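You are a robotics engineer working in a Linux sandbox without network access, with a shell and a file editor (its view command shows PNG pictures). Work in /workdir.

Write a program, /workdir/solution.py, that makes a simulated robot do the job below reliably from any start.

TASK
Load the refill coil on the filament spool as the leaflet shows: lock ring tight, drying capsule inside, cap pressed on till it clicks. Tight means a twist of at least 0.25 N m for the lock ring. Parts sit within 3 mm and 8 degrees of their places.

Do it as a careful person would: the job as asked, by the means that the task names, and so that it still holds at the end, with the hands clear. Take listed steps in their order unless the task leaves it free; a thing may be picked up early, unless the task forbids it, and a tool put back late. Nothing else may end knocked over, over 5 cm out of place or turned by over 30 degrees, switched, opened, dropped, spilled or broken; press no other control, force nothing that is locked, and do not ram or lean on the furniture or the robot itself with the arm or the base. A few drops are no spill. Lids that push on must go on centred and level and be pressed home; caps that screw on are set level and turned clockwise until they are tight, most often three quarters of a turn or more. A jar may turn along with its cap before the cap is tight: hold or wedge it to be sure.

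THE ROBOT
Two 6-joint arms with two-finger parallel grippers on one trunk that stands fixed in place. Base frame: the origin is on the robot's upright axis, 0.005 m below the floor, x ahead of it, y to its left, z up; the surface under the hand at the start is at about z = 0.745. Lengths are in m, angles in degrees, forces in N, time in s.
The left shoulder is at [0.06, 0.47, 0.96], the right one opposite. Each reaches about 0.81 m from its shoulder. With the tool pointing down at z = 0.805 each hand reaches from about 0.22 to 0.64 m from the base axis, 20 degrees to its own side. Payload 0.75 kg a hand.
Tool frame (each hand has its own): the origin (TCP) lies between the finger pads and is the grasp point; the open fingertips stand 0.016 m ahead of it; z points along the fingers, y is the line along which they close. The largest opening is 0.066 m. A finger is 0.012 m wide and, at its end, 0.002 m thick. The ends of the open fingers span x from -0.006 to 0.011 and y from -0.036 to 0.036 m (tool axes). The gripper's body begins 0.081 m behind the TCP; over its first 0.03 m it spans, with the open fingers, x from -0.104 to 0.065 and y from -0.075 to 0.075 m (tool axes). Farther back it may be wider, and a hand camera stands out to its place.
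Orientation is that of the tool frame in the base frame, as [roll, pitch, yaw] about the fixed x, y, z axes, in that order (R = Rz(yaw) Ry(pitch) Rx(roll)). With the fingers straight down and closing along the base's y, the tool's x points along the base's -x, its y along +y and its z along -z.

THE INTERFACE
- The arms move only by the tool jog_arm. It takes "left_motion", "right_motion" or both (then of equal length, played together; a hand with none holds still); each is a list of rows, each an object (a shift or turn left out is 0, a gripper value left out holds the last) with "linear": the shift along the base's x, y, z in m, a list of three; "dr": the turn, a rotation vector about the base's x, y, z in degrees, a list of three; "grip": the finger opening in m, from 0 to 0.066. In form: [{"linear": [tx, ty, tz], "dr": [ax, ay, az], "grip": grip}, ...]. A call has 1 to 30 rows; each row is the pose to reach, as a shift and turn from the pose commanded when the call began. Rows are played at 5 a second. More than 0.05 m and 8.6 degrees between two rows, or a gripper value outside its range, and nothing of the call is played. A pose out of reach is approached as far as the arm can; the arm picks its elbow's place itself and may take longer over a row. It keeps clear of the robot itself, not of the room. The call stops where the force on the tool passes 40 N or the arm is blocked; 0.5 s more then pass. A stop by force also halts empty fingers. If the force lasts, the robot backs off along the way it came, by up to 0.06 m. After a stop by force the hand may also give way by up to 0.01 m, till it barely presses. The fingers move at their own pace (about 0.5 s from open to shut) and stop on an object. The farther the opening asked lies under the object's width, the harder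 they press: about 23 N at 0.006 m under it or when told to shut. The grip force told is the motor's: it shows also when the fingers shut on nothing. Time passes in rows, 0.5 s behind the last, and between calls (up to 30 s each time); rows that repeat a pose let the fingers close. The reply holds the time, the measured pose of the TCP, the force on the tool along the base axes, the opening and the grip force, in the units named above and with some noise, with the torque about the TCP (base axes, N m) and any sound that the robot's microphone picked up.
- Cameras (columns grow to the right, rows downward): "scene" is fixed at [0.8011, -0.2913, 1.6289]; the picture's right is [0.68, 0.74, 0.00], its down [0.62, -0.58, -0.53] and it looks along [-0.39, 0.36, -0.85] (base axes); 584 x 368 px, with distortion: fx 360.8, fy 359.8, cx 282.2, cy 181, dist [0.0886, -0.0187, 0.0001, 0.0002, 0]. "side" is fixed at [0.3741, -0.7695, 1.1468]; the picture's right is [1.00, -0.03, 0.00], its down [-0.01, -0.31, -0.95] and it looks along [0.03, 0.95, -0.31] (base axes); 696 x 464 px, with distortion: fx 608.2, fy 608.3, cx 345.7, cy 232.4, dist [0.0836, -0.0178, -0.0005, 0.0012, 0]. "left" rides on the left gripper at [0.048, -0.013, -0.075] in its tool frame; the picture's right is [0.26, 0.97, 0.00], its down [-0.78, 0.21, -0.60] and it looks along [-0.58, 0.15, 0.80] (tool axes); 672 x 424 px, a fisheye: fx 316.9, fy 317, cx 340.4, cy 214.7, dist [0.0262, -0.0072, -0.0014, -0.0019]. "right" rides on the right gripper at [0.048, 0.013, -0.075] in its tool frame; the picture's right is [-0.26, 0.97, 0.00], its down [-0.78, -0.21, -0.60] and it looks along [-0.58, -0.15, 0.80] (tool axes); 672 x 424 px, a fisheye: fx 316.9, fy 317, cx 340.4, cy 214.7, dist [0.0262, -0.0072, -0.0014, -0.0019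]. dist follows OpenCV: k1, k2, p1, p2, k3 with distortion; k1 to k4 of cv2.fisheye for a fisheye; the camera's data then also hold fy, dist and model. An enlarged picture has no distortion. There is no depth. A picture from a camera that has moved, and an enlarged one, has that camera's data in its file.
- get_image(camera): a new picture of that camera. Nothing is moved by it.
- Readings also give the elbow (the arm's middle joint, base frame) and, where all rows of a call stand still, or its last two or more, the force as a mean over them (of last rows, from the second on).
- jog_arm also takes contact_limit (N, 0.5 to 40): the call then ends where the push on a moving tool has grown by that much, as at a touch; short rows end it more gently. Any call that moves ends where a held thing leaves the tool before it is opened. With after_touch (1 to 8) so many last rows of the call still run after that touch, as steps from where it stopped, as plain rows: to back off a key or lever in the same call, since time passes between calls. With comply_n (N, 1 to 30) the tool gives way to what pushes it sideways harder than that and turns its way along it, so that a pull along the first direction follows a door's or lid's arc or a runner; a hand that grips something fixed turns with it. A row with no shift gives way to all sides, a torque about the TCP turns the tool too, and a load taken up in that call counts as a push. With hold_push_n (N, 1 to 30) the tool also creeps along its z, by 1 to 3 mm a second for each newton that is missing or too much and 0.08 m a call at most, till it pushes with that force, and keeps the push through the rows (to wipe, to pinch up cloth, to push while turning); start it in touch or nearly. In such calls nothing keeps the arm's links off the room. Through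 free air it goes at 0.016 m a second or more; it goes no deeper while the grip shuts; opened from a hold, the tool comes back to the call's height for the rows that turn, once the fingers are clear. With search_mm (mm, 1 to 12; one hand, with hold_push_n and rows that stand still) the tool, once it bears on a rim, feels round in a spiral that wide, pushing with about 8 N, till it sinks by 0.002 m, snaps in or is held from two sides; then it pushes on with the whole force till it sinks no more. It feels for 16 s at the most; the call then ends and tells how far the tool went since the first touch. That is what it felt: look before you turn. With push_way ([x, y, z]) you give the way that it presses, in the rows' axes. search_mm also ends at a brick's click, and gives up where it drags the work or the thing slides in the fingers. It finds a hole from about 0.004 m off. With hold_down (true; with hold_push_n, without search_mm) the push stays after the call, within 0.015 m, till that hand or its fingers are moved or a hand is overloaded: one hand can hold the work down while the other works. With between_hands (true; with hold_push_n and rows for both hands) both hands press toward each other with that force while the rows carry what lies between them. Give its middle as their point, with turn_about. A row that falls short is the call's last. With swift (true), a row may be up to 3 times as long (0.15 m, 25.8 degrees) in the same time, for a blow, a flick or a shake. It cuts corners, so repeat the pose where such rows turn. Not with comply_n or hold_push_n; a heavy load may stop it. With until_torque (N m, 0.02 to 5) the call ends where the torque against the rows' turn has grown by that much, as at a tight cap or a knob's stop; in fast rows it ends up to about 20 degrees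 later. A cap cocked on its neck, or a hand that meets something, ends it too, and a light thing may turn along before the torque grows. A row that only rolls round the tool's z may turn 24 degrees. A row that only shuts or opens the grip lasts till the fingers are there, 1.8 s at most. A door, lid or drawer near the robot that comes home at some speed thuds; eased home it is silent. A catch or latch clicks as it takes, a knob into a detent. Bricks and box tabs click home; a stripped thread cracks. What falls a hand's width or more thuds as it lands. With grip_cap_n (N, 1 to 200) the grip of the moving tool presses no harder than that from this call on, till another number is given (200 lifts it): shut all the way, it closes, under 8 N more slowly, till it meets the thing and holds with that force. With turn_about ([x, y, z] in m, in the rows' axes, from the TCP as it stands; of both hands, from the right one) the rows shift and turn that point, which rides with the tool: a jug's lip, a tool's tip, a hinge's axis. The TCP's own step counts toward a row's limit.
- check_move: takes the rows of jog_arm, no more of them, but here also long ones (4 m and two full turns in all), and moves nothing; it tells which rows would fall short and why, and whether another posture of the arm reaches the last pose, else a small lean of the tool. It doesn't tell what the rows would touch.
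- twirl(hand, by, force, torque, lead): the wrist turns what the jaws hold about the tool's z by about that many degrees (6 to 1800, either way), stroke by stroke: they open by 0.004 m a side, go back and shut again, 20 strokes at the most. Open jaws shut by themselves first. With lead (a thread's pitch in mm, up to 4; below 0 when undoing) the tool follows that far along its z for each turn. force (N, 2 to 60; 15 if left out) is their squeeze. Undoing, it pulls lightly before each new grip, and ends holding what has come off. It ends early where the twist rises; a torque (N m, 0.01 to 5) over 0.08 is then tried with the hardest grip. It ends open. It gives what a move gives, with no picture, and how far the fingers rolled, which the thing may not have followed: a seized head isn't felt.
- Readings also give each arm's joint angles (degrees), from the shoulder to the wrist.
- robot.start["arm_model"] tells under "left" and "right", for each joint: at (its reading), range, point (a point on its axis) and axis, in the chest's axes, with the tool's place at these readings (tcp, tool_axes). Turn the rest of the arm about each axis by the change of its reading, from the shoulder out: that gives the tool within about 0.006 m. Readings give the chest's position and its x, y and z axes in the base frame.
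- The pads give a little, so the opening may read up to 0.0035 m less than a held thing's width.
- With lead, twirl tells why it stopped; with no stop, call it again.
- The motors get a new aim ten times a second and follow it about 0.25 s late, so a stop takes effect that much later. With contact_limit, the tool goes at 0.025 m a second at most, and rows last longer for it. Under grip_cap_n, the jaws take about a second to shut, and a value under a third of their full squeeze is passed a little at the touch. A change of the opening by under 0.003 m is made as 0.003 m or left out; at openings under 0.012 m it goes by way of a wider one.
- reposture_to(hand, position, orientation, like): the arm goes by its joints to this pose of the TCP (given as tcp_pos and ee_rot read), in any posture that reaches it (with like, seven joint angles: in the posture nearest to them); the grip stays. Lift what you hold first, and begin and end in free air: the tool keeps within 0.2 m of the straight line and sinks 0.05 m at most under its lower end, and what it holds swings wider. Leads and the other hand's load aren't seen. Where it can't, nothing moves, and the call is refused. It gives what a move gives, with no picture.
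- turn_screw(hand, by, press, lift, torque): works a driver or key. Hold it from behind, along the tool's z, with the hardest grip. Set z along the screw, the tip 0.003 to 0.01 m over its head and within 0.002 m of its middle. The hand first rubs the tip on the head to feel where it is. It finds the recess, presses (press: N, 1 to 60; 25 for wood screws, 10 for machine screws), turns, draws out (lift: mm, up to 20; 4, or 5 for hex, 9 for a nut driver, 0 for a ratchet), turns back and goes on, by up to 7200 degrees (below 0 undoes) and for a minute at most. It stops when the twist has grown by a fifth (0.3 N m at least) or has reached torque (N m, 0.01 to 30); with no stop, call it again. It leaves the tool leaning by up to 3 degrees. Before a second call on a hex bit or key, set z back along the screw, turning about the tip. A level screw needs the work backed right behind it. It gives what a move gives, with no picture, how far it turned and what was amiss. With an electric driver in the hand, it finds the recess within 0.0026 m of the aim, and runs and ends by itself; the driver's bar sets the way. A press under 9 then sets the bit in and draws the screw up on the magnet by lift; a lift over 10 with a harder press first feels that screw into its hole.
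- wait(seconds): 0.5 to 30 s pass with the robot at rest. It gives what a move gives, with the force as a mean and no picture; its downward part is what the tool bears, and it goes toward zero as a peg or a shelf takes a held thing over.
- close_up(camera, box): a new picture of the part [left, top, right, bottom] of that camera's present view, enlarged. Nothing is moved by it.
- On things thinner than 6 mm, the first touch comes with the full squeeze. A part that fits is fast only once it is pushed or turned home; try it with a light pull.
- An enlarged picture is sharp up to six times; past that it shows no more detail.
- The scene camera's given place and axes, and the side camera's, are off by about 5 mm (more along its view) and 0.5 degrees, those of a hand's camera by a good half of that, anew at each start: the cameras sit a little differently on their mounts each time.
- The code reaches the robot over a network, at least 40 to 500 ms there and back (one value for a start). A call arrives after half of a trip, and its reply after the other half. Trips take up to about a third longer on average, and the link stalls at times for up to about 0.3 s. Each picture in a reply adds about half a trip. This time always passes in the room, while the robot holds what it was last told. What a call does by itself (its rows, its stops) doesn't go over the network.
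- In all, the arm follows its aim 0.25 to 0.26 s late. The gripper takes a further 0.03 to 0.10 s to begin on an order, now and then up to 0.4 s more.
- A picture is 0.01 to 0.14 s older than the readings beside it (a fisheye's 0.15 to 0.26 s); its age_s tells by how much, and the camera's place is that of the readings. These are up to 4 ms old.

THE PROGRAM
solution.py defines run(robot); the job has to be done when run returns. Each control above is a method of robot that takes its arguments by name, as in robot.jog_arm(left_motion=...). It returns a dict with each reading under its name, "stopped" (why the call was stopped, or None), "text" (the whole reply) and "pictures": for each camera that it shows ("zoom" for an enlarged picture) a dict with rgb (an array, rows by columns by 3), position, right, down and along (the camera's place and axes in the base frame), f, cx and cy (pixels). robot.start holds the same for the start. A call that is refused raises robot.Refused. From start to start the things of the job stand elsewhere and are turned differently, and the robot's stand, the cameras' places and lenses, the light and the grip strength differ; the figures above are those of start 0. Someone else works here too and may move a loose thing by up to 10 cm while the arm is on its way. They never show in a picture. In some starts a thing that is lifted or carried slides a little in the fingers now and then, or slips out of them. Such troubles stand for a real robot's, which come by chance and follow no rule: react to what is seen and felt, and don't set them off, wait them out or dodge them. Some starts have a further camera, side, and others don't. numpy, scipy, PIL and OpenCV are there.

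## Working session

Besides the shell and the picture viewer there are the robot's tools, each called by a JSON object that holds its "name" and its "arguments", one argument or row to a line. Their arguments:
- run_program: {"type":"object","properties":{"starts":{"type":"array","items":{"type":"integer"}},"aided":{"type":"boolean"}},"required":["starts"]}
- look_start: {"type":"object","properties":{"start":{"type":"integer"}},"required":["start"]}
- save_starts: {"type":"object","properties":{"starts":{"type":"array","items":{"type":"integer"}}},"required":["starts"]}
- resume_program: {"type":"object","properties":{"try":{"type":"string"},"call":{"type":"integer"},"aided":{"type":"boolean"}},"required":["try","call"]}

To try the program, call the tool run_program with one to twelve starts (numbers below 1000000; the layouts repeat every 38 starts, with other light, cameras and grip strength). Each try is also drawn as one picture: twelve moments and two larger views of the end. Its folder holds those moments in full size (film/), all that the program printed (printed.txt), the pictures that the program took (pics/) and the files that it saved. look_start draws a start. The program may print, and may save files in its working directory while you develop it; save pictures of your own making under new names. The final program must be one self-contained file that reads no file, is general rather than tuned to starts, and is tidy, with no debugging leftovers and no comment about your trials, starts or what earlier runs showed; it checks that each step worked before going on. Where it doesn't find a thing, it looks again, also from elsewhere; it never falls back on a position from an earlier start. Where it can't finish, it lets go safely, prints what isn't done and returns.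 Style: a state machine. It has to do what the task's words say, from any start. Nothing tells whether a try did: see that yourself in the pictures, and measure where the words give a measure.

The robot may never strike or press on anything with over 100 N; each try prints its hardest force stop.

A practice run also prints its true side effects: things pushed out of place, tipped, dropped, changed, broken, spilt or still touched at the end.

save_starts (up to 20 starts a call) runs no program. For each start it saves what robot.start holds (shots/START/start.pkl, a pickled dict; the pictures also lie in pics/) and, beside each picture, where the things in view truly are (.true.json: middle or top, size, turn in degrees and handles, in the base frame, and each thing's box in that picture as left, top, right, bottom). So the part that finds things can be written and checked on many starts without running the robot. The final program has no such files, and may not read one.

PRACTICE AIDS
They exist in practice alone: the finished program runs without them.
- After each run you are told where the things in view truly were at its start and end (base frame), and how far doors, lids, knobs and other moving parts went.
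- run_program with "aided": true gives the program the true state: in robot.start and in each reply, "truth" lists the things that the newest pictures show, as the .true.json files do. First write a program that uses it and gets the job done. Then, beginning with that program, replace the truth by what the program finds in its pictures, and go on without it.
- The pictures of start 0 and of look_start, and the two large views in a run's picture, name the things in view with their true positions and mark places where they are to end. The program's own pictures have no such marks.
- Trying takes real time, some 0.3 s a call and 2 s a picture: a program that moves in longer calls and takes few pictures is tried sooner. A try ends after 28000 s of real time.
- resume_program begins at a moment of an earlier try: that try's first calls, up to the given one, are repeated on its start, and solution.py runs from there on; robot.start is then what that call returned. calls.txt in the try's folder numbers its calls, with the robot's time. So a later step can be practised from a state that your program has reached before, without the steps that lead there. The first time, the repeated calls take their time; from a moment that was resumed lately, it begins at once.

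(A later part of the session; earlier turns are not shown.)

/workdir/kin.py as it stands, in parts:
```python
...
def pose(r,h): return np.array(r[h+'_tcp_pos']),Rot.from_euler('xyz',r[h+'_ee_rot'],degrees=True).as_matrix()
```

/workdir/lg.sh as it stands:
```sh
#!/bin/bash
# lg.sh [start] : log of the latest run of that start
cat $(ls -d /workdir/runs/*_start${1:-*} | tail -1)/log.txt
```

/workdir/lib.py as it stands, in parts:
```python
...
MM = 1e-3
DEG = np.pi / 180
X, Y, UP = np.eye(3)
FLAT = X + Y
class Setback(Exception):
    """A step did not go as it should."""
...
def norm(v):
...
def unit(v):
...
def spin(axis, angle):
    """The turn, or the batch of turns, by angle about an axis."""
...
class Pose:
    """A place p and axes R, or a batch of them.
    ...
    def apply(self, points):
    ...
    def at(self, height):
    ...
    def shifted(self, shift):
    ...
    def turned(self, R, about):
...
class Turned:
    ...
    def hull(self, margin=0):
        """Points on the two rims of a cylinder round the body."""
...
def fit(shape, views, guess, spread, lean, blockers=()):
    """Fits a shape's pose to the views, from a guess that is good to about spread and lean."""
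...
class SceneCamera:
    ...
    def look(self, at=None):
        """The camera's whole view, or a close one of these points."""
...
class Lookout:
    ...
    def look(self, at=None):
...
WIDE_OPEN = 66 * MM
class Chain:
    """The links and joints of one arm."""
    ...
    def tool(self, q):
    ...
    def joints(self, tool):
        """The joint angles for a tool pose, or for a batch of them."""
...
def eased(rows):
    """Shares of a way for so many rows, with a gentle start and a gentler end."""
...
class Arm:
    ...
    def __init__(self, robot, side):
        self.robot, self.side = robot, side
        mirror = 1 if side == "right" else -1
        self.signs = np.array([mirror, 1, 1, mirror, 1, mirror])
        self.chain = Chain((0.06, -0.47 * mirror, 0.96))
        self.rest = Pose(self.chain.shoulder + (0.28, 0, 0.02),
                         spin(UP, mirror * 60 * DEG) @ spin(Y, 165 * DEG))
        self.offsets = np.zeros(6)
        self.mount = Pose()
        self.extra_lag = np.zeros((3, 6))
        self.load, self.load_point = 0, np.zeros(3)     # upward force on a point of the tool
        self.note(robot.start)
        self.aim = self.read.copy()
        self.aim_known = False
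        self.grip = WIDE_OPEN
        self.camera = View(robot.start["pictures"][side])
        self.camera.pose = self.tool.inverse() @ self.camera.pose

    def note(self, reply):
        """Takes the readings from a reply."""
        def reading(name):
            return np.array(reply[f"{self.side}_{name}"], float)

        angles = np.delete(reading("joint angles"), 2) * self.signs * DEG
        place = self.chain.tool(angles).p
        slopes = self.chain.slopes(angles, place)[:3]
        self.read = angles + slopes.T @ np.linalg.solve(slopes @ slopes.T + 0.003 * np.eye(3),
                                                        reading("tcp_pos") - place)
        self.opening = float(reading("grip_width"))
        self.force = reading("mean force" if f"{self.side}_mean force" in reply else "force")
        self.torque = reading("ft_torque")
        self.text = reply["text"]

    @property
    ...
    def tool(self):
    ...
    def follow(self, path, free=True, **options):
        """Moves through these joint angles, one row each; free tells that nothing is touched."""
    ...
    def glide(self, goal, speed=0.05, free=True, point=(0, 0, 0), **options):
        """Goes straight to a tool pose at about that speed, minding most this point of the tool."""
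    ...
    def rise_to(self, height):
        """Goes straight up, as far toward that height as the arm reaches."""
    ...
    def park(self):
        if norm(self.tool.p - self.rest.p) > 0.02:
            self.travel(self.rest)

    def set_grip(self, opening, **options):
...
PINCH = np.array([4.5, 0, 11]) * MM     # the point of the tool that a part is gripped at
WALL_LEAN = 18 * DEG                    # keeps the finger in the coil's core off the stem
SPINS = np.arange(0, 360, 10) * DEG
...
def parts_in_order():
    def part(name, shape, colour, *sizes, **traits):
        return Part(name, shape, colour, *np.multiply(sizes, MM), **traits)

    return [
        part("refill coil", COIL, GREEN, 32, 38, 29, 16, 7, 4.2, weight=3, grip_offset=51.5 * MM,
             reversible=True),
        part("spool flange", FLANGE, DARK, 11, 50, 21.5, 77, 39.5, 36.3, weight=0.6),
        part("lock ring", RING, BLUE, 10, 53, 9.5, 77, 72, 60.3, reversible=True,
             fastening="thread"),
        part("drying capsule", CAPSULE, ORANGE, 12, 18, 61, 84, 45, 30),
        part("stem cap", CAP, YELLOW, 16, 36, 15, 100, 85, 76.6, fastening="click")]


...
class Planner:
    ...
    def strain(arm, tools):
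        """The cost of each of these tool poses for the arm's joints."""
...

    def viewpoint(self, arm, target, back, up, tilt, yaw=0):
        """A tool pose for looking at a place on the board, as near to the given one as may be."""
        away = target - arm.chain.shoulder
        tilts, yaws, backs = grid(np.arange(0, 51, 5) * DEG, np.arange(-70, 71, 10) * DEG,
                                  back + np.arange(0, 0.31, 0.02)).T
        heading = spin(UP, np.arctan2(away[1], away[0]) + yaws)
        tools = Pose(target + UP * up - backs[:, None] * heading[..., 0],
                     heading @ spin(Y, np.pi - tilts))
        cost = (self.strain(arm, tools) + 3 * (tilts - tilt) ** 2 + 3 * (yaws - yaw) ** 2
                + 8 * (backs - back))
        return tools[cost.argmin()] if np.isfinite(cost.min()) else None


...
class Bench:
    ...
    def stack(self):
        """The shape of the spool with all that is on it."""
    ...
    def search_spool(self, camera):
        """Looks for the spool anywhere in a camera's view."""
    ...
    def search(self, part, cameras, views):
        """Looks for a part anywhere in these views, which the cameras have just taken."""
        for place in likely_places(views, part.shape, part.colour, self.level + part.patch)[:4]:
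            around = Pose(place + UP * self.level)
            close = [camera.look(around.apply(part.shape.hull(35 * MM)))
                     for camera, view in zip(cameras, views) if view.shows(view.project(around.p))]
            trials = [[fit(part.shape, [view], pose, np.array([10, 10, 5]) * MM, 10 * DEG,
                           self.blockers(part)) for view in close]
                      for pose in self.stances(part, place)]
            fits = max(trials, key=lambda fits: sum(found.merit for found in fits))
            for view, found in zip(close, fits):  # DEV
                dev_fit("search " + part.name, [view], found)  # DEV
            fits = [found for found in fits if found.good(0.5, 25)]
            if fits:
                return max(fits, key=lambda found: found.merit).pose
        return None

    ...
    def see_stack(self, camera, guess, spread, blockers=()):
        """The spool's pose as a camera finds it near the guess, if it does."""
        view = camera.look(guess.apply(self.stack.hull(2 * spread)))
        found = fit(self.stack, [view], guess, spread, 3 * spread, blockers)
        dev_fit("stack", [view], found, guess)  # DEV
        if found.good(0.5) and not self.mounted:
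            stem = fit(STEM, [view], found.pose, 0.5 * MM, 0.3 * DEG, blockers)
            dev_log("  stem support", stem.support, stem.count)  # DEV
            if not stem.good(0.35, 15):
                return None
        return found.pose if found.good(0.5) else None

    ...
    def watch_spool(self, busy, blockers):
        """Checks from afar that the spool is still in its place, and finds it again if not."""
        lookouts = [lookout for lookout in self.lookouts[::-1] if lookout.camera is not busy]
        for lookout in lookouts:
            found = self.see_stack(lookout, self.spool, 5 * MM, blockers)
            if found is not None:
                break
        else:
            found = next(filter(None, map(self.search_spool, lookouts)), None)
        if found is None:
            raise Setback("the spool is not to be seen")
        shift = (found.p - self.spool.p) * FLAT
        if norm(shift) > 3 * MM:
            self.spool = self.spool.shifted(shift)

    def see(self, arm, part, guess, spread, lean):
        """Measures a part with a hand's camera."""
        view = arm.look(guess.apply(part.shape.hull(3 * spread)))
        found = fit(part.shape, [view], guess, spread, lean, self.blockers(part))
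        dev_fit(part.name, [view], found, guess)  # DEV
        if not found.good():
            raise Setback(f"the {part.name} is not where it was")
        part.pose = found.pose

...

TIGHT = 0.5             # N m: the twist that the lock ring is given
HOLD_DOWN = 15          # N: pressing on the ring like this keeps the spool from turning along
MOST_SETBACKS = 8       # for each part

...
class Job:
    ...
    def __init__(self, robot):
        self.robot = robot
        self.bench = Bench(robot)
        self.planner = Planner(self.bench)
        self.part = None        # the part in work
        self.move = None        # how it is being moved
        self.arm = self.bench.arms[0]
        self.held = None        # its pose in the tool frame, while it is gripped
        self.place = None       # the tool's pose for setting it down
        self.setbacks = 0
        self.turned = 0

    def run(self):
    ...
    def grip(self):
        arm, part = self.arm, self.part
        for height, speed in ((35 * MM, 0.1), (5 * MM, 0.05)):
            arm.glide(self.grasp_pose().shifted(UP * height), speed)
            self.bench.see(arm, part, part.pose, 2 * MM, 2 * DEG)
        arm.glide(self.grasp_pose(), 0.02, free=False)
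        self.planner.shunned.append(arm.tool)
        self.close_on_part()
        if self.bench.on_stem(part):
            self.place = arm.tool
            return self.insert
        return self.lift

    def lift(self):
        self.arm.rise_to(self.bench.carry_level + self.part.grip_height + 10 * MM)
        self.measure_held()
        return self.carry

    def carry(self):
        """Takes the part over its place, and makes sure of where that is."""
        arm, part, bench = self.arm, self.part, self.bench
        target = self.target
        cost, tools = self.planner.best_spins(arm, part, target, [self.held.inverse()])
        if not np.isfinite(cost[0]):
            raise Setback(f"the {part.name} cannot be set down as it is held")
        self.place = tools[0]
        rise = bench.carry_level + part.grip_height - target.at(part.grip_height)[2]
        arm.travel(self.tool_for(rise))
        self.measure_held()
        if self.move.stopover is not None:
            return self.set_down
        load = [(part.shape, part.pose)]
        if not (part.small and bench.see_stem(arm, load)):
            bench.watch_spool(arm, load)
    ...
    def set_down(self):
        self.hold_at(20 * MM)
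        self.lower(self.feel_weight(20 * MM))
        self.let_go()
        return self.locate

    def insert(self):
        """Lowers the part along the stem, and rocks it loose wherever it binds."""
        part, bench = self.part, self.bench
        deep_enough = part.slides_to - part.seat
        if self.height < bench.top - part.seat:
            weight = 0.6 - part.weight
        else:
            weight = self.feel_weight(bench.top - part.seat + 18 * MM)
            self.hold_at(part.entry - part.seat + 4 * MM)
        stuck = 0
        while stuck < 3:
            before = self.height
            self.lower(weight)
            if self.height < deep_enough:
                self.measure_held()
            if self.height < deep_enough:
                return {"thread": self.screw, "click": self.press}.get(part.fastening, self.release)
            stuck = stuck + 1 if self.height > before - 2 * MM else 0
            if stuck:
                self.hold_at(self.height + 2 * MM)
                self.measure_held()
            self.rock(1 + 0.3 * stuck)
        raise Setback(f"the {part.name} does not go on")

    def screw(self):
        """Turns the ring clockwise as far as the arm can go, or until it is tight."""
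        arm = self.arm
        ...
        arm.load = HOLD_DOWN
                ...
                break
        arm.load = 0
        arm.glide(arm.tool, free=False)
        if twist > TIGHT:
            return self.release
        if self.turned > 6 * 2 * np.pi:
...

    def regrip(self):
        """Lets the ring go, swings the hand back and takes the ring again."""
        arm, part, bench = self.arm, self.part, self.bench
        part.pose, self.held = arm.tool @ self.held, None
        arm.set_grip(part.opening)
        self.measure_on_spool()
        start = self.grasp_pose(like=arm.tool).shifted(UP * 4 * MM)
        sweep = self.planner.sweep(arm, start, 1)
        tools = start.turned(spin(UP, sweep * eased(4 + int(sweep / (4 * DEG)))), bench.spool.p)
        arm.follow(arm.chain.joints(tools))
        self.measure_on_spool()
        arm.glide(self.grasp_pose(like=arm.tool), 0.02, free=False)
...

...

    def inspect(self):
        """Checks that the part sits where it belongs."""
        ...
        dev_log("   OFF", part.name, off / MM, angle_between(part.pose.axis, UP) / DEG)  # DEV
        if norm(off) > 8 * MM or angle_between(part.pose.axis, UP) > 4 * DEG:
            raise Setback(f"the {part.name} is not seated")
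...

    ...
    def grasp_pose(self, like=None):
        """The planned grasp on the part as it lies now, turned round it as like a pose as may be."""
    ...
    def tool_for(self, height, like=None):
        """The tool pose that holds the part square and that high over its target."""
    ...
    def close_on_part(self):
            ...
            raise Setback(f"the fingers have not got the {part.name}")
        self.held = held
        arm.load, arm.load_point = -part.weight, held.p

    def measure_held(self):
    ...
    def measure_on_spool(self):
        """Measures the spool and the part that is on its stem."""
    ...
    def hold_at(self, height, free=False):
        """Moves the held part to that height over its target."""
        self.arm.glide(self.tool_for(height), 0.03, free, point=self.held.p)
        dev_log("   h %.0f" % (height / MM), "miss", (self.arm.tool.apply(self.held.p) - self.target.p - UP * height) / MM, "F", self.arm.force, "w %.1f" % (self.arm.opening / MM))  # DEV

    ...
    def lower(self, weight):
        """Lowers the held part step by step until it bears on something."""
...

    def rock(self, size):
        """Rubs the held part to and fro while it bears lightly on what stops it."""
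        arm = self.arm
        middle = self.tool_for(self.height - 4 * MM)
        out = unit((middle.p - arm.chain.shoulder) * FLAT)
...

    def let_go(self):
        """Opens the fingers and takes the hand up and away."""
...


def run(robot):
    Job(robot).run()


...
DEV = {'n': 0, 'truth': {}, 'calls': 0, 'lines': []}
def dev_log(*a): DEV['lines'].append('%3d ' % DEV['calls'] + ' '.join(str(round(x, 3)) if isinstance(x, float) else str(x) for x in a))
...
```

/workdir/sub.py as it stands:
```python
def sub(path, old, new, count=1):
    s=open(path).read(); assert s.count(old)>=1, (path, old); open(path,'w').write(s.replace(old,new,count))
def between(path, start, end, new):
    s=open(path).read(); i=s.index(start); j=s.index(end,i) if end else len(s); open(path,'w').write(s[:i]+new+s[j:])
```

```bash
cd /workdir && ./lg.sh 0 | sed -n '/## press/,$p' | cut -c1-150; ./lg.sh 0 | sed -n '1,/== refill/p' | grep -v "calib\| spool sup" | cut -c1-150
```

```text
487 ## press
488    h 1 miss [ 0.65  0.7  -0.12] F [ 4.91 -4.15  1.91] w 34.8
489   f129 stem cap sup 0.92 n 216 err 0.07/0.09 p [-0.21 -0.45  0.36] lean [-0.21 -0.08] T [0.472, 0.077, 0.845] 0 19.0
489    pressed 8 0.88
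490    h 1 miss [ 0.41  0.33 -0.07] F [ 4.94 -4.33  7.58] w 34.8
491   f130 stem cap sup 0.94 n 222 err 0.07/0.09 p [ 0.14 -0.43 -0.18] lean [-0.19 -0.02] T [0.472, 0.077, 0.845] 0 19.0
491    pressed 13 0.627
492    !! 793.1 left None ['heard: snap']
492    h 1 miss [-0.27 -0.13 -1.45] F [ 6.95 -6.65 11.14] w 34.8
493   f131 stem cap sup 0.92 n 217 err 0.07/0.09 p [0.59 0.62 0.46] lean [-0.39 -0.12] T [0.471, 0.078, 0.844] 0 18.0
493    pressed 18 -0.365
494    h -0 miss [ 0.5   0.52 -0.29] F [ 4.42 -4.79 17.72] w 34.8
495   f132 stem cap sup 0.91 n 214 err 0.07/0.09 p [-0.09 -0.33  0.42] lean [-0.06 -0.08] T [0.471, 0.078, 0.844] 0 18.0
495    pressed 23 -0.234
496    h -0 miss [-1.39  1.14 -3.78] F [ 6.27 -6.46 17.08] w 34.4
497   f133 stem cap sup 0.92 n 215 err 0.07/0.09 p [ 1.92 -0.97  3.48] lean [-0.11 -0.05] T [0.471, 0.078, 0.844] 0 16.0
497    pressed 27 -0.539
498    h -1 miss [-1.07  1.5  -4.8 ] F [ 4.56 -5.13 19.57] w 34.2
499   f134 stem cap sup 0.93 n 217 err 0.08/0.08 p [ 1.33 -1.07  5.05] lean [-0.16 -0.04] T [0.471, 0.078, 0.844] 0 13.0
499    pressed 31 -0.282
500 ## release
503 ## inspect
504   f135 stem cap sup 0.89 n 339 err 0.08/0.08 p [-0.1  -0.14 -0.3 ] lean [-0.01 -0.04] T [0.471, 0.078, 0.844] 0 13.0
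505   f136 stem sup 0.00 n 0 err 2.00/0.10 p [0. 0. 0.] lean [0. 0.] T [0.471, 0.078, 0.795] 0 -91.0
505    OFF stem cap [ 0.    0.   -0.63] 0.039
505 ## next_part
505 ## finish
  0 ## survey
  6   f001 stack sup 0.55 n 457 err 0.86/0.31 p [ 7.33 -4.29 21.74] lean [-1.27  0.52] T [0.484, 0.068, 0.795] 0 -85.0
  6   stem support 0.11 18
  7   f002 stack sup 0.83 n 690 err 0.90/0.12 p [ 1.3  -4.46  9.59] lean [-0.29 -0.05] T [0.484, 0.068, 0.795] 0 -85.0
  7   stem support 0.944 152
 19   f009 fingers sup 0.97 n 280 err 0.19/0.23 p [-1.98 -0.27  3.1 ] lean [-0.05 -0.13]
 41   f020 fingers sup 0.95 n 275 err 0.18/0.23 p [-2.1  -2.83 -1.24] lean [-0.02 -0.05]
 52   f025 stack sup 0.83 n 690 err 0.89/0.12 p [-6.56  0.38  6.68] lean [-0.28 -0.08] T [0.484, 0.068, 0.795] 0 -85.0
 52   stem support 0.938 151
 53   f026 stack sup 0.78 n 767 err 0.38/0.06 p [-0.6   2.67  1.62] lean [-0.03 -0.1 ] T [0.484, 0.068, 0.795] 0 -85.0
 53   stem support 0.849 197
 54   f027 stack sup 0.82 n 548 err 0.65/0.10 p [-3.44 -5.18 -1.47] lean [0.07 0.29] T [0.484, 0.068, 0.795] 0 -85.0
 54   stem support 0.834 176
 54 ## next_part
 54 ## locate
 55   f028 stack sup 0.82 n 610 err 0.53/0.08 p [ 0.3   0.77 -0.52] lean [0.08 0.27] T [0.484, 0.068, 0.795] 0 -85.0
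 55   stem support 0.823 204
 60   f029 search refill coil sup 0.92 n 417 err 1.40/0.18 p [448.07 359.39 749.56] lean [-0.84  6.44] T [0.446, 0.358, 0.773] 7 -12.0
 60   f030 search refill coil sup 0.85 n 530 err 0.21/0.13 p [447.7  354.21 752.14] lean [-0.63  6.54] T [0.446, 0.358, 0.773] 7 -12.0
 63   f031 search spool flange sup 0.82 n 509 err 1.16/0.35 p [ 546.05 -149.47  755.24] lean [-0.83  0.41] T [0.541, -0.153, 0.765] 0 -71.0
 63   f032 search spool flange sup 0.64 n 488 err 1.00/0.08 p [ 548.12 -150.72  751.6 ] lean [-0.04  0.06] T [0.541, -0.153, 0.765] 0 -71.0
 63   f033 search spool flange sup 0.69 n 587 err 0.49/0.07 p [ 547.4  -147.79  752.9 ] lean [-0.02  0.19] T [0.541, -0.153, 0.765] 0 -71.0
 64   f034 search lock ring sup 0.97 n 197 err 2.56/0.53 p [349.66  49.1  751.13] lean [-0.48  0.1 ] T [0.345, 0.047, 0.76] 0 -85.0
 65   f035 search drying capsule sup 0.79 n 114 err 4.86/0.45 p [339.68 173.26 754.25] lean [ 6.05 -6.18] T [0.34, 0.167, 0.787] 0 -85.0
 66   f036 search stem cap sup 0.96 n 157 err 2.54/0.50 p [ 327.19 -132.9   746.11] lean [-0.08 -0.29] T [0.325, -0.138, 0.766] 0 -12.0
 66 ## plan
 66 == refill coil left cost 0.169 tilt 23.27 [-30.7   19.9  122.9   35.79  24.11 -36.3 ] from [447.7  354.21 752.14] [-0.01  0.11  0.99]
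```

```bash
cd /workdir && python3 - <<'EOF'
from sub import *
sub('src/d_arm.py','''self.chain.shoulder + (0.28, 0, 0.02),
                         spin(UP, mirror * 60 * DEG) @ spin(Y, 165 * DEG))''','''self.chain.shoulder + (0.32, 0.04 * mirror, 0.07),
                         spin(UP, mirror * 65 * DEG) @ spin(Y, 140 * DEG))''')
sub('src/d_arm.py','''        self.text = reply["text"]
''','''        self.clicks += any(line.startswith("heard") and ("snap" in line or "click" in line)
                           for line in reply["text"].splitlines())
''')
sub('src/d_arm.py','''        self.note(robot.start)
''','''        self.clicks = 0
        self.note(robot.start)
''')
sub('src/f_bench.py','''        view = camera.look(guess.apply(self.stack.hull(2 * spread)))
        found = fit(self.stack, [view], guess, spread, 3 * spread, blockers)''','''        view = camera.look(guess.apply(self.stack.hull(2 * np.max(spread))))
        found = fit(self.stack, [view], guess, spread, 3 * np.max(spread), blockers)''')
between('src/f_bench.py','        for lookout in lookouts:\n            found = self.see_stack','    def see(self','''        spread = np.array([5, 5, 0.03]) * MM
        for widely in (False, True):
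            for lookout in lookouts:
                guess = self.search_spool(lookout) if widely else self.spool
                found = guess and self.see_stack(lookout, Pose(guess.p * FLAT + UP * self.level),
                                                 spread, blockers)
                if found:
                    if norm((found.p - self.spool.p) * FLAT) > 2.5 * MM:
                        self.spool = Pose(found.p)
                    return
        raise Setback("the spool is not to be seen")

''')
sub('src/f_bench.py','return max(fits, key=lambda found: found.merit).pose','return min(fits, key=lambda found: found.error / found.support ** 2).pose')
sub('src/e_plan.py','100, 85, 76.6, fastening','100, 81, 76.4, fastening')
sub('src/e_plan.py','77, 72, 60.3,','77, 72, 60.7,')
between('src/g_job.py','        stuck = 0\n','    def regrip(','''        centre, stuck = bench.spool, 0
        aside = np.cross(UP, unit((centre.p - self.arm.chain.shoulder) * FLAT))
        while True:
            before = self.height
            self.lower(weight)
            if self.height < deep_enough:
                self.measure_held()
            if self.height < deep_enough:
                return self.screw if part.fastening == "thread" else self.release
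            if self.height > before - 2 * MM:
                if stuck == len(SIDESTEPS):
                    bench.spool = centre
                    raise Setback(f"the {part.name} does not go on")
                bench.spool, stuck = centre.shifted(aside * SIDESTEPS[stuck]), stuck + 1
                before = self.height
                self.hold_at(before + 3 * MM)
                self.measure_held()
            self.rock(min(before, self.height) - 4 * MM, 1 + 0.15 * stuck)

    def screw(self):
        """Turns the ring clockwise as far as the arm can go, or until it begins to bite."""
        arm = self.arm
        start = self.tool_for(self.height, like=arm.tool)
        sweep = -self.planner.sweep(arm, start, -1)
        arm.load = LIGHT_PRESS
        arm.glide(start, free=False)
        for angle in np.arange(0, sweep - 4 * DEG, 10 * DEG):
            twist = self.twist(start, angle, min(10 * DEG, sweep - angle))
            if len(self.twists) > 8 and twist > np.median(self.twists) + BITING:
                self.biting = True
                break
            self.twists.append(twist)
        if len(self.twists) > 6 * 36:
            raise Setback("the lock ring does not get tight")
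        return self.regrip

    def tighten(self):
        """Gives the ring its last twist, pressing so that the spool does not turn along."""
        arm = self.arm
        start = self.tool_for(self.height, like=arm.tool)
        self.biting = False
        arm.load = FIRM_PRESS
        arm.glide(start, free=False)
        twists = []
        for angle in np.arange(0, 24, 2.5) * DEG:
            twists.append(self.twist(start, angle, 2.5 * DEG) - np.median(self.twists))
            if twists[-1] > AIMED_TWIST:
                break
        if np.mean(sorted(twists)[-2:]) < LEAST_TWIST:
            return self.regrip
        print(f"The lock ring took a twist of {max(twists):.2f} N m.")
        if DEV.setdefault("again", 1): DEV["again"] = 0; self.biting = True; return self.regrip  # DEV
        return self.release

''')
sub('src/g_job.py','''        part.pose, self.held = arm.tool @ self.held, None
        arm.set_grip(part.opening)
        self.measure_on_spool()
        start = self.grasp_pose(like=arm.tool).shifted(UP * 4 * MM)
        sweep = self.planner.sweep(arm, start, 1)
        tools = start.turned(spin(UP, sweep * eased(4 + int(sweep / (4 * DEG)))), bench.spool.p)
        arm.follow(arm.chain.joints(tools))
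''','''        self.open_hand()
        self.measure_on_spool()
        start = self.grasp_pose(like=arm.tool).shifted(UP * 4 * MM)
        back, ahead = (self.planner.sweep(arm, start, way) for way in (1, -1))
        if self.biting:
            back = min(back, ahead + 45 * DEG)
        turns = spin(UP, back * eased(4 + int(abs(back) / (4 * DEG))))
        arm.follow(arm.chain.joints(start.turned(turns, bench.spool.p)))
''')
between('src/g_job.py','''        self.close_on_part()
        return self.screw

    def press''','    def inspect(','''        self.close_on_part()
        return self.tighten if self.biting else self.screw

    def release(self):
        self.let_go()
        return self.press if self.part.fastening == "click" else self.inspect

    def press(self):
        """Presses on the cap with the shut fingers, harder and harder until it clicks."""
        arm, part = self.arm, self.part
        self.measure_on_spool()
        touch = self.planner.poke(arm, part.pose.at(part.shape.height))
        arm.set_grip(0)
        arm.glide(touch.shifted(UP * 8 * MM))
        arm.load_point = FINGERTIP
        for arm.load in range(0, 43, 6):
            arm.glide(touch, 0.02, free=False)
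            dev_log("   pressed", arm.load, arm.force, (arm.tool.p - touch.p) / MM)  # DEV
            if arm.clicks and arm.load > 10 or arm.force[2] > 30:
                break
        self.let_go()
        if not arm.clicks:
            raise Setback("the cap has not clicked")
        return self.inspect

''')
sub('src/g_job.py','norm(off) > 8 * MM','norm(off) > 2.7 * MM')
between('src/g_job.py','TIGHT = 0.5','MOST_SETBACKS','''BITING, LEAST_TWIST, AIMED_TWIST = 0.13, 0.3, 0.45      # N m, beyond what the loose ring takes
LIGHT_PRESS, FIRM_PRESS = 6, 13                         # N, on the ring while it is turned
SIDESTEPS = np.array([0, 1.2, -1.2, 2.5, -2.5]) * MM    # tried in turn where a part is stuck
''')
sub('src/g_job.py','''        self.turned = 0
''','''        self.twists = []        # that were read while the ring ran freely
        self.biting = False
''')
sub('src/g_job.py','''    def rock(self, size):''','''    def rock(self, height, size):''')
sub('src/g_job.py','self.tool_for(self.height - 4 * MM)','self.tool_for(height)')
sub('src/g_job.py','''        self.held = held
''','''        self.held, arm.clicks = held, 0
''')
between('src/g_job.py','    def let_go(self):','\n\ndef run(robot)','''    def twist(self, start, angle, step):
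        """Turns the held ring clockwise from start by one more step. Returns the torque it takes."""
        arm, axis = self.arm, self.bench.spool.p
        arm.follow(arm.chain.joints(start.turned(spin(UP, -angle - step * eased(4)), axis)), False)
        dev_log("   twist %.0f" % ((angle + step) / DEG), (arm.torque + np.cross(arm.tool.p - axis, arm.force))[2], "F", arm.force, "miss", (arm.tool.apply(self.held.p) - start.apply(self.held.p)) / MM, arm.opening / MM, [DEV['truth'].get(n, {}).get('yaw') for n in ('lock ring', 'spool half', 'spool flange')])  # DEV
        return (arm.torque + np.cross(arm.tool.p - axis, arm.force))[2]

    def open_hand(self):
        """Stops pressing and opens the fingers."""
        arm = self.arm
        arm.load, self.held = 0, None
        arm.glide(arm.tool, free=False)
        arm.set_grip(self.part.opening)

    def let_go(self):
        self.open_hand()
        self.arm.rise_to(self.safe_height)
''')
sub('src/g_job.py','''        self.let_go()
        if not arm.clicks:''','''        arm.load = 0
        arm.rise_to(self.safe_height)
        arm.set_grip(WIDE_OPEN)
        if not arm.clicks:''')
sub('src/e_plan.py','''WALL_LEAN =''','''FINGERTIP = np.array([7, 0, 17]) * MM
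WALL_LEAN =''')
sub('src/e_plan.py','''    def viewpoint(''','''    def poke(self, arm, place):
        """The steepest easy tool pose that has the fingertips on a place."""
        away = place - arm.chain.shoulder
        tilts = np.arange(10, 61, 5) * DEG
        R = spin(UP, np.arctan2(away[1], away[0])) @ spin(Y, np.pi - tilts)
        tools = Pose(place - R @ FINGERTIP, R)
        return tools[(self.strain(arm, tools) + tilts ** 2).argmin()]

    def viewpoint(''')
sub('src/d_arm.py','''        if norm(self.tool.p - self.rest.p) > 0.02:
''','''        if norm(self.tool.p - self.rest.p) > 0.02:
            self.grip = WIDE_OPEN
''')
EOF
./build.sh dev && python3 - <<'EOF'
from lib import *
c=Chain((0.06,-0.47,0.96));p=Pose(c.shoulder+(0.32,0.04,0.07),spin(UP,65*DEG)@spin(Y,140*DEG));print(c.joints(p)/DEG)
EOF
```

```text
[-16.03 -13.46 119.45  41.85  72.1  -93.75]
```

{"name": "run_program", "arguments": {
  "starts": [1,2,3,4,5,6],
  "aided": true
}}

```text
start 1: the program ran to its end; ended at 896 s after 529 calls; force stops 0; side effects: none; picture: runs/017_start1/film.png
truly, at the start (base frame, m): refill coil middle [0.533, 0.284, 0.768], turned -119.0 degrees; spool flange middle [0.634, -0.141, 0.76], turned 116.0 degrees; drying capsule middle [0.467, 0.133, 0.782], turned 36.0 degrees; lock ring middle [0.451, 0.062, 0.755], turned -87.0 degrees; stem cap middle [0.38, 0.048, 0.761], turned -6.0 degrees; work board middle [0.545, 0.078, 0.751], turned -87.0 degrees; spool half middle [0.59, 0.08, 0.79], turned -87.0 degrees
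truly, at the end (base frame, m): refill coil middle [0.586, 0.086, 0.772], turned -128.0 degrees; spool flange middle [0.587, 0.086, 0.797], turned 154.0 degrees; drying capsule middle [0.587, 0.086, 0.812], turned 36.0 degrees; lock ring middle [0.586, 0.086, 0.816], turned -151.0 degrees; stem cap middle [0.586, 0.086, 0.839], turned 36.0 degrees
The lock ring took a twist of 0.59 N m.
The lock ring took a twist of 0.51 N m.
The spool is loaded.

start 2: the program ran to its end; ended at 813 s after 503 calls; force stops 0; side effects: none; picture: runs/017_start2/film.png
truly, at the start (base frame, m): refill coil middle [0.506, 0.224, 0.766], turned -136.0 degrees; spool flange middle [0.488, -0.272, 0.758], turned 161.0 degrees; drying capsule middle [0.405, 0.066, 0.78], turned -75.0 degrees; lock ring middle [0.349, -0.091, 0.753], turned 93.0 degrees; stem cap middle [0.301, 0.08, 0.759], turned 127.0 degrees; work board middle [0.451, -0.049, 0.749], turned -95.0 degrees; spool half middle [0.496, -0.052, 0.788], turned -95.0 degrees
truly, at the end (base frame, m): refill coil middle [0.493, -0.055, 0.77], turned 172.0 degrees; spool flange middle [0.493, -0.055, 0.795], turned 177.0 degrees; drying capsule middle [0.493, -0.055, 0.81], turned -84.0 degrees; lock ring middle [0.492, -0.056, 0.814], turned 83.0 degrees; stem cap middle [0.492, -0.056, 0.836], turned 109.0 degrees
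The lock ring took a twist of 0.57 N m.
The lock ring took a twist of 0.52 N m.
The spool is loaded.

start 3: the program ran to its end; ended at 932 s after 522 calls; force stops 0; side effects: none; picture: runs/017_start3/film.png
truly, at the start (base frame, m): refill coil middle [0.562, 0.298, 0.766], turned -121.0 degrees; spool flange middle [0.583, -0.166, 0.757], turned -75.0 degrees; drying capsule middle [0.438, -0.019, 0.779], turned 53.0 degrees; lock ring middle [0.434, 0.047, 0.752], turned -94.0 degrees; stem cap middle [0.391, 0.186, 0.759], turned -51.0 degrees; work board middle [0.529, 0.05, 0.748], turned -94.0 degrees; spool half middle [0.574, 0.047, 0.787], turned -94.0 degrees
truly, at the end (base frame, m): refill coil middle [0.569, 0.049, 0.77], turned -140.0 degrees; spool flange middle [0.569, 0.049, 0.794], turned -33.0 degrees; drying capsule middle [0.57, 0.049, 0.809], turned 63.0 degrees; lock ring middle [0.569, 0.049, 0.813], turned -119.0 degrees; stem cap middle [0.569, 0.049, 0.836], turned -13.0 degrees
The lock ring took a twist of 0.48 N m.
The lock ring took a twist of 0.59 N m.
The spool is loaded.

start 4: the program ran to its end; ended at 859 s after 505 calls; force stops 0; side effects: none; picture: runs/017_start4/film.png
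truly, at the start (base frame, m): refill coil middle [0.406, 0.283, 0.765], turned -49.0 degrees; spool flange middle [0.546, -0.184, 0.757], turned -32.0 degrees; drying capsule middle [0.391, 0.087, 0.779], turned -52.0 degrees; lock ring middle [0.36, 0.015, 0.752], turned -86.0 degrees; stem cap middle [0.273, 0.032, 0.755], turned 107.0 degrees; work board middle [0.454, 0.031, 0.748], turned -86.0 degrees; spool half middle [0.499, 0.034, 0.787], turned -86.0 degrees
truly, at the end (base frame, m): refill coil middle [0.493, 0.036, 0.769], turned -56.0 degrees; spool flange middle [0.494, 0.036, 0.794], turned -7.0 degrees; drying capsule middle [0.493, 0.035, 0.809], turned -42.0 degrees; lock ring middle [0.493, 0.036, 0.813], turned -117.0 degrees; stem cap middle [0.493, 0.036, 0.835], turned 38.0 degrees
The lock ring took a twist of 0.37 N m.
The lock ring took a twist of 0.41 N m.
The spool is loaded.

start 5: the program ran to its end; ended at 830 s after 504 calls; force stops 0; side effects: none; picture: runs/017_start5/film.png
truly, at the start (base frame, m): refill coil middle [0.374, 0.356, 0.766], turned -171.0 degrees; spool flange middle [0.438, -0.091, 0.758], turned 95.0 degrees; drying capsule middle [0.341, 0.181, 0.78], turned 129.0 degrees; lock ring middle [0.381, 0.065, 0.753], turned -90.0 degrees; stem cap middle [0.283, 0.186, 0.759], turned -95.0 degrees; work board middle [0.446, 0.135, 0.749], turned -83.0 degrees; spool half middle [0.491, 0.141, 0.788], turned -83.0 degrees
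truly, at the end (base frame, m): refill coil middle [0.479, 0.139, 0.77], turned 158.0 degrees; spool flange middle [0.479, 0.139, 0.795], turned 89.0 degrees; drying capsule middle [0.479, 0.14, 0.81], turned 127.0 degrees; lock ring middle [0.479, 0.14, 0.814], turned -135.0 degrees; stem cap middle [0.479, 0.14, 0.837], turned -55.0 degrees; spool half middle [0.479, 0.14, 0.788], turned -94.0 degrees; work board middle [0.447, 0.135, 0.749], turned -83.0 degrees
The lock ring took a twist of 0.50 N m.
The lock ring took a twist of 0.51 N m.
The spool is loaded.

start 6: the program ran to its end; ended at 795 s after 495 calls; force stops 0; side effects: none; picture: runs/017_start6/film.png
truly, at the start (base frame, m): refill coil middle [0.448, 0.245, 0.764], turned -89.0 degrees; spool flange middle [0.444, -0.246, 0.756], turned -8.0 degrees; drying capsule middle [0.359, -0.06, 0.778], turned 152.0 degrees; lock ring middle [0.36, 0.035, 0.751], turned 5.0 degrees; stem cap middle [0.296, -0.111, 0.757], turned 55.0 degrees; work board middle [0.44, -0.015, 0.747], turned -86.0 degrees; spool half middle [0.485, -0.012, 0.786], turned -86.0 degrees
truly, at the end (base frame, m): refill coil middle [0.481, -0.012, 0.768], turned -105.0 degrees; spool flange middle [0.48, -0.012, 0.793], turned -17.0 degrees; drying capsule middle [0.48, -0.012, 0.808], turned 162.0 degrees; lock ring middle [0.48, -0.012, 0.812], turned -18.0 degrees; stem cap middle [0.48, -0.012, 0.834], turned 76.0 degrees
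The lock ring took a twist of 0.45 N m.
The lock ring took a twist of 0.50 N m.
The spool is loaded.
```

```bash
cd /workdir; for s in 4 5 1; do echo START $s; ./lg.sh $s | awk '/## tighten/{p=1; print last2; print last} /twist/{last2=last; last=$0} /## regrip|## release/{p=0} p||/pressed|heard|OFF/' | cut -c1-140; done
```

```text
START 4
 99    OFF refill coil [ 0.21  0.05 -0.82] 0.107
133    OFF spool flange [0.19 0.34 0.59] 0.297
380    twist 60 0.069 F [-4.28  4.21  6.3 ] miss [ 0.75  0.44 -1.05] 51.5 [-103.0, -89.0, -4.0]
381    twist 70 0.279 F [-1.64  1.14  5.01] miss [ 0.75  0.36 -1.2 ] 51.5 [-112.0, -89.0, -4.0]
390 ## tighten
392    twist 2 0.291 F [-6.67  5.39 17.01] miss [-0.21 -0.17 -0.34] 52.8 [-112.0, -89.0, -4.0]
393    twist 5 0.361 F [-7.03  5.78 16.46] miss [ 0.16 -0.67 -1.36] 52.8 [-113.0, -89.0, -4.0]
394    twist 7 0.38 F [-4.45  3.01 14.58] miss [ 0.38 -1.05 -2.12] 52.8 [-114.0, -89.0, -4.0]
395    twist 10 0.4 F [-2.56  1.14 12.82] miss [ 0.21 -0.97 -3.35] 52.8 [-114.0, -89.0, -4.0]
396    twist 12 0.281 F [-3.64  2.57 12.49] miss [ 0.09 -0.6  -3.87] 52.8 [-114.0, -89.0, -4.0]
397    twist 15 0.183 F [-5.14  4.11 13.51] miss [-0.6   0.4  -4.51] 52.5 [-114.0, -89.0, -5.0]
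398    twist 18 0.045 F [-5.81  5.27 13.1 ] miss [-0.56  0.77 -5.43] 51.8 [-114.0, -89.0, -5.0]
399    twist 20 0.072 F [-2.13  2.15 11.26] miss [-0.65  1.   -5.77] 51.5 [-114.0, -89.0, -5.0]
400    twist 22 0.296 F [-5.29  4.44 12.31] miss [-0.46  0.5  -6.  ] 51.2 [-114.0, -89.0, -5.0]
401    twist 25 0.423 F [-2.19  0.61 10.2 ] miss [-0.67  0.67 -6.32] 51.2 [-115.0, -90.0, -5.0]
400    twist 22 0.296 F [-5.29  4.44 12.31] miss [-0.46  0.5  -6.  ] 51.2 [-114.0, -89.0, -5.0]
401    twist 25 0.423 F [-2.19  0.61 10.2 ] miss [-0.67  0.67 -6.32] 51.2 [-115.0, -90.0, -5.0]
410 ## tighten
412    twist 2 0.323 F [-8.75  8.36 18.04] miss [-0.02  0.39 -0.64] 52.5 [-115.0, -90.0, -6.0]
413    twist 5 0.432 F [-5.05  4.09 15.94] miss [ 0.24 -0.1  -1.59] 52.5 [-115.0, -90.0, -6.0]
414    twist 7 0.461 F [-5.82  4.89 14.45] miss [ 0.54 -0.33 -2.91] 52.8 [-116.0, -90.0, -6.0]
415    twist 10 0.451 F [-4.76  3.61 13.18] miss [ 0.55 -0.46 -3.36] 52.8 [-116.0, -91.0, -6.0]
416    twist 12 0.33 F [-3.67  3.02 12.62] miss [ 0.21 -0.19 -4.3 ] 52.8 [-116.0, -91.0, -6.0]
417    twist 15 0.291 F [-4.59  3.49 11.91] miss [ 0.19  0.2  -5.02] 52.5 [-116.0, -91.0, -6.0]
418    twist 18 0.092 F [-2.73  2.02 12.25] miss [ 0.02  0.77 -5.66] 52.2 [-116.0, -91.0, -6.0]
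419    twist 20 0.035 F [-4.5   4.56 11.85] miss [ 0.13  1.4  -6.68] 51.5 [-116.0, -91.0, -6.0]
420    twist 22 0.274 F [-3.44  2.65 10.4 ] miss [ 0.18  1.15 -6.92] 51.5 [-116.0, -91.0, -6.0]
421    twist 25 0.385 F [-5.02  3.53 11.41] miss [-0.66  1.47 -7.15] 51.2 [-117.0, -91.0, -7.0]
426    OFF lock ring [-0.4   0.59  1.03] 0.655
461    OFF drying capsule [ 0.13 -0.66 -0.95] 0.22
497    pressed 0 [-2.56 -2.8   1.95] [ 0.77 -0.89  1.26]
498    pressed 6 [-0.17  0.36  9.04] [ 1.18 -0.51  0.88]
499    !! 845.3 right None ['heard: snap']
499    pressed 12 [1.97 2.02 9.05] [ 0.49 -0.98  0.28]
503    OFF stem cap [0.   0.   0.37] 0.042
START 5
103    OFF refill coil [ 0.78 -0.22 -0.63] 0.075
136    OFF spool flange [ 0.79 -0.57  0.37] 0.557
382    twist 80 0.176 F [-6.42  4.72  9.49] miss [ 0.04  1.53 -0.95] 52.9 [-129.0, -91.0, 92.0]
383    twist 90 0.408 F [-2.65  1.38  6.02] miss [ 0.54 -0.36 -1.9 ] 52.9 [-132.0, -91.0, 92.0]
392 ## tighten
394    twist 2 0.223 F [-7.65  5.04 17.99] miss [-0.2  -0.13 -1.31] 52.9 [-132.0, -91.0, 92.0]
395    twist 5 0.31 F [-0.74  0.18 16.32] miss [-0.34 -0.06 -1.73] 52.9 [-132.0, -91.0, 92.0]
396    twist 7 0.243 F [-3.81  2.28 15.81] miss [-0.44  0.27 -3.09] 52.6 [-133.0, -92.0, 91.0]
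397    twist 10 0.191 F [-2.81  2.02 14.33] miss [-0.67  0.42 -3.99] 52.6 [-133.0, -92.0, 91.0]
398    twist 12 0.092 F [-2.87  2.25 13.28] miss [-0.58  0.55 -4.92] 52.1 [-133.0, -92.0, 91.0]
399    twist 15 0.093 F [-2.76  1.95 11.08] miss [-0.53  0.99 -5.41] 51.5 [-133.0, -92.0, 91.0]
400    twist 18 0.213 F [-3.26  2.22 12.23] miss [-0.31  0.48 -5.74] 51.5 [-133.0, -92.0, 91.0]
401    twist 20 0.381 F [-1.59  0.91 11.57] miss [-0.37  0.2  -6.32] 51.2 [-133.0, -92.0, 91.0]
402    twist 22 0.553 F [-4.21  1.81 11.4 ] miss [-0.74  0.44 -6.51] 51.2 [-134.0, -93.0, 90.0]
401    twist 20 0.381 F [-1.59  0.91 11.57] miss [-0.37  0.2  -6.32] 51.2 [-133.0, -92.0, 91.0]
402    twist 22 0.553 F [-4.21  1.81 11.4 ] miss [-0.74  0.44 -6.51] 51.2 [-134.0, -93.0, 90.0]
411 ## tighten
413    twist 2 0.31 F [-6.02  4.16 17.99] miss [-0.17 -0.13 -1.15] 52.6 [-134.0, -93.0, 90.0]
414    twist 5 0.354 F [-6.09  4.11 15.94] miss [ 0.3   0.22 -2.48] 52.9 [-134.0, -93.0, 90.0]
415    twist 7 0.401 F [-1.95  0.52 13.15] miss [-0.12  0.4  -3.21] 52.9 [-134.0, -93.0, 90.0]
416    twist 10 0.232 F [-4.78  3.34 14.32] miss [-0.05  0.23 -4.59] 52.6 [-135.0, -93.0, 90.0]
417    twist 12 0.272 F [-2.91  2.   12.55] miss [-0.02  0.51 -4.96] 52.4 [-135.0, -93.0, 90.0]
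418    twist 15 0.191 F [-1.73  1.19 11.38] miss [-0.36  1.12 -5.38] 52.1 [-135.0, -93.0, 90.0]
419    twist 18 0.144 F [-3.65  2.79 12.01] miss [-0.78  1.76 -5.94] 51.5 [-135.0, -93.0, 90.0]
420    twist 20 0.293 F [-3.18  1.67 11.02] miss [-0.8   1.64 -6.2 ] 51.2 [-135.0, -93.0, 90.0]
421    twist 22 0.453 F [-2.62  1.39 10.98] miss [-0.92  1.56 -6.49] 51.2 [-135.0, -94.0, 89.0]
422    twist 25 0.563 F [-4.22  2.67 11.36] miss [-0.84  1.23 -6.88] 51.2 [-135.0, -94.0, 89.0]
427    OFF lock ring [-0.44  0.62  1.3 ] 0.815
463    OFF drying capsule [ 0.61 -0.21 -1.03] 0.31
495    pressed 0 [-0.27  0.33  1.3 ] [ 0.53 -0.04  1.87]
496    pressed 6 [ 0.3  -0.42  6.71] [ 0.83 -0.43  0.39]
497    pressed 12 [ 1.32 -0.92  8.72] [ 0.94 -0.52  0.3 ]
498    pressed 18 [ 1.45 -1.16 13.73] [ 0.83 -0.32  0.29]
499    !! 819.3 left None ['heard: snap']
499    pressed 24 [ 1.91 -1.66 18.55] [ 0.83 -0.22 -0.61]
503    OFF stem cap [ 0.    0.   -0.51] 0.067
START 1
107    OFF refill coil [ 0.34 -0.49 -0.68] 0.039
174    OFF spool flange [ 0.59 -0.3  -0.02] 0.153
420    twist 80 0.169 F [-4.68  2.38  6.57] miss [ 0.34 -0.14 -1.66] 52.0 [-144.0, -88.0, 160.0]
421    twist 90 0.584 F [-7.07  3.95  6.48] miss [ 1.54  3.21 -2.2 ] 51.2 [-150.0, -93.0, 155.0]
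430 ## tighten
432    twist 2 0.22 F [-8.85  5.85 17.09] miss [ 0.08 -0.65 -0.77] 51.5 [-150.0, -93.0, 155.0]
433    twist 5 0.489 F [-5.67  2.23 14.81] miss [ 0.3 -0.9 -1. ] 51.2 [-150.0, -93.0, 155.0]
434    twist 7 0.661 F [-6.91  2.95 15.88] miss [ 0.12 -1.05 -1.3 ] 51.2 [-151.0, -94.0, 154.0]
433    twist 5 0.489 F [-5.67  2.23 14.81] miss [ 0.3 -0.9 -1. ] 51.2 [-150.0, -93.0, 155.0]
434    twist 7 0.661 F [-6.91  2.95 15.88] miss [ 0.12 -1.05 -1.3 ] 51.2 [-151.0, -94.0, 154.0]
443 ## tighten
445    twist 2 0.113 F [-6.    4.26 14.84] miss [-0.42 -0.08 -0.71] 52.0 [-151.0, -94.0, 154.0]
446    twist 5 0.443 F [-3.21  1.29 13.16] miss [ 0.08 -0.5  -0.96] 51.5 [-151.0, -94.0, 154.0]
447    twist 7 0.582 F [-1.57 -0.27 12.09] miss [ 0.38 -0.88 -1.33] 51.2 [-151.0, -94.0, 154.0]
452    OFF lock ring [-0.58  0.38  0.69] 0.673
488    OFF drying capsule [ 0.85 -0.31 -0.94] 0.142
521    pressed 0 [-1.09  0.78  1.35] [-0.28  0.34  0.5 ]
522    pressed 6 [ 3.14 -2.51  4.14] [-0.27  0.36  0.31]
523    pressed 12 [ 1.99 -1.39  9.63] [-0.57  0.06 -0.19]
524    !! 884.5 left None ['heard: snap']
524    pressed 18 [-0.97  0.72 13.4 ] [-0.56  0.65 -1.4 ]
528    OFF stem cap [ 0.    0.   -0.42] 0.057
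```

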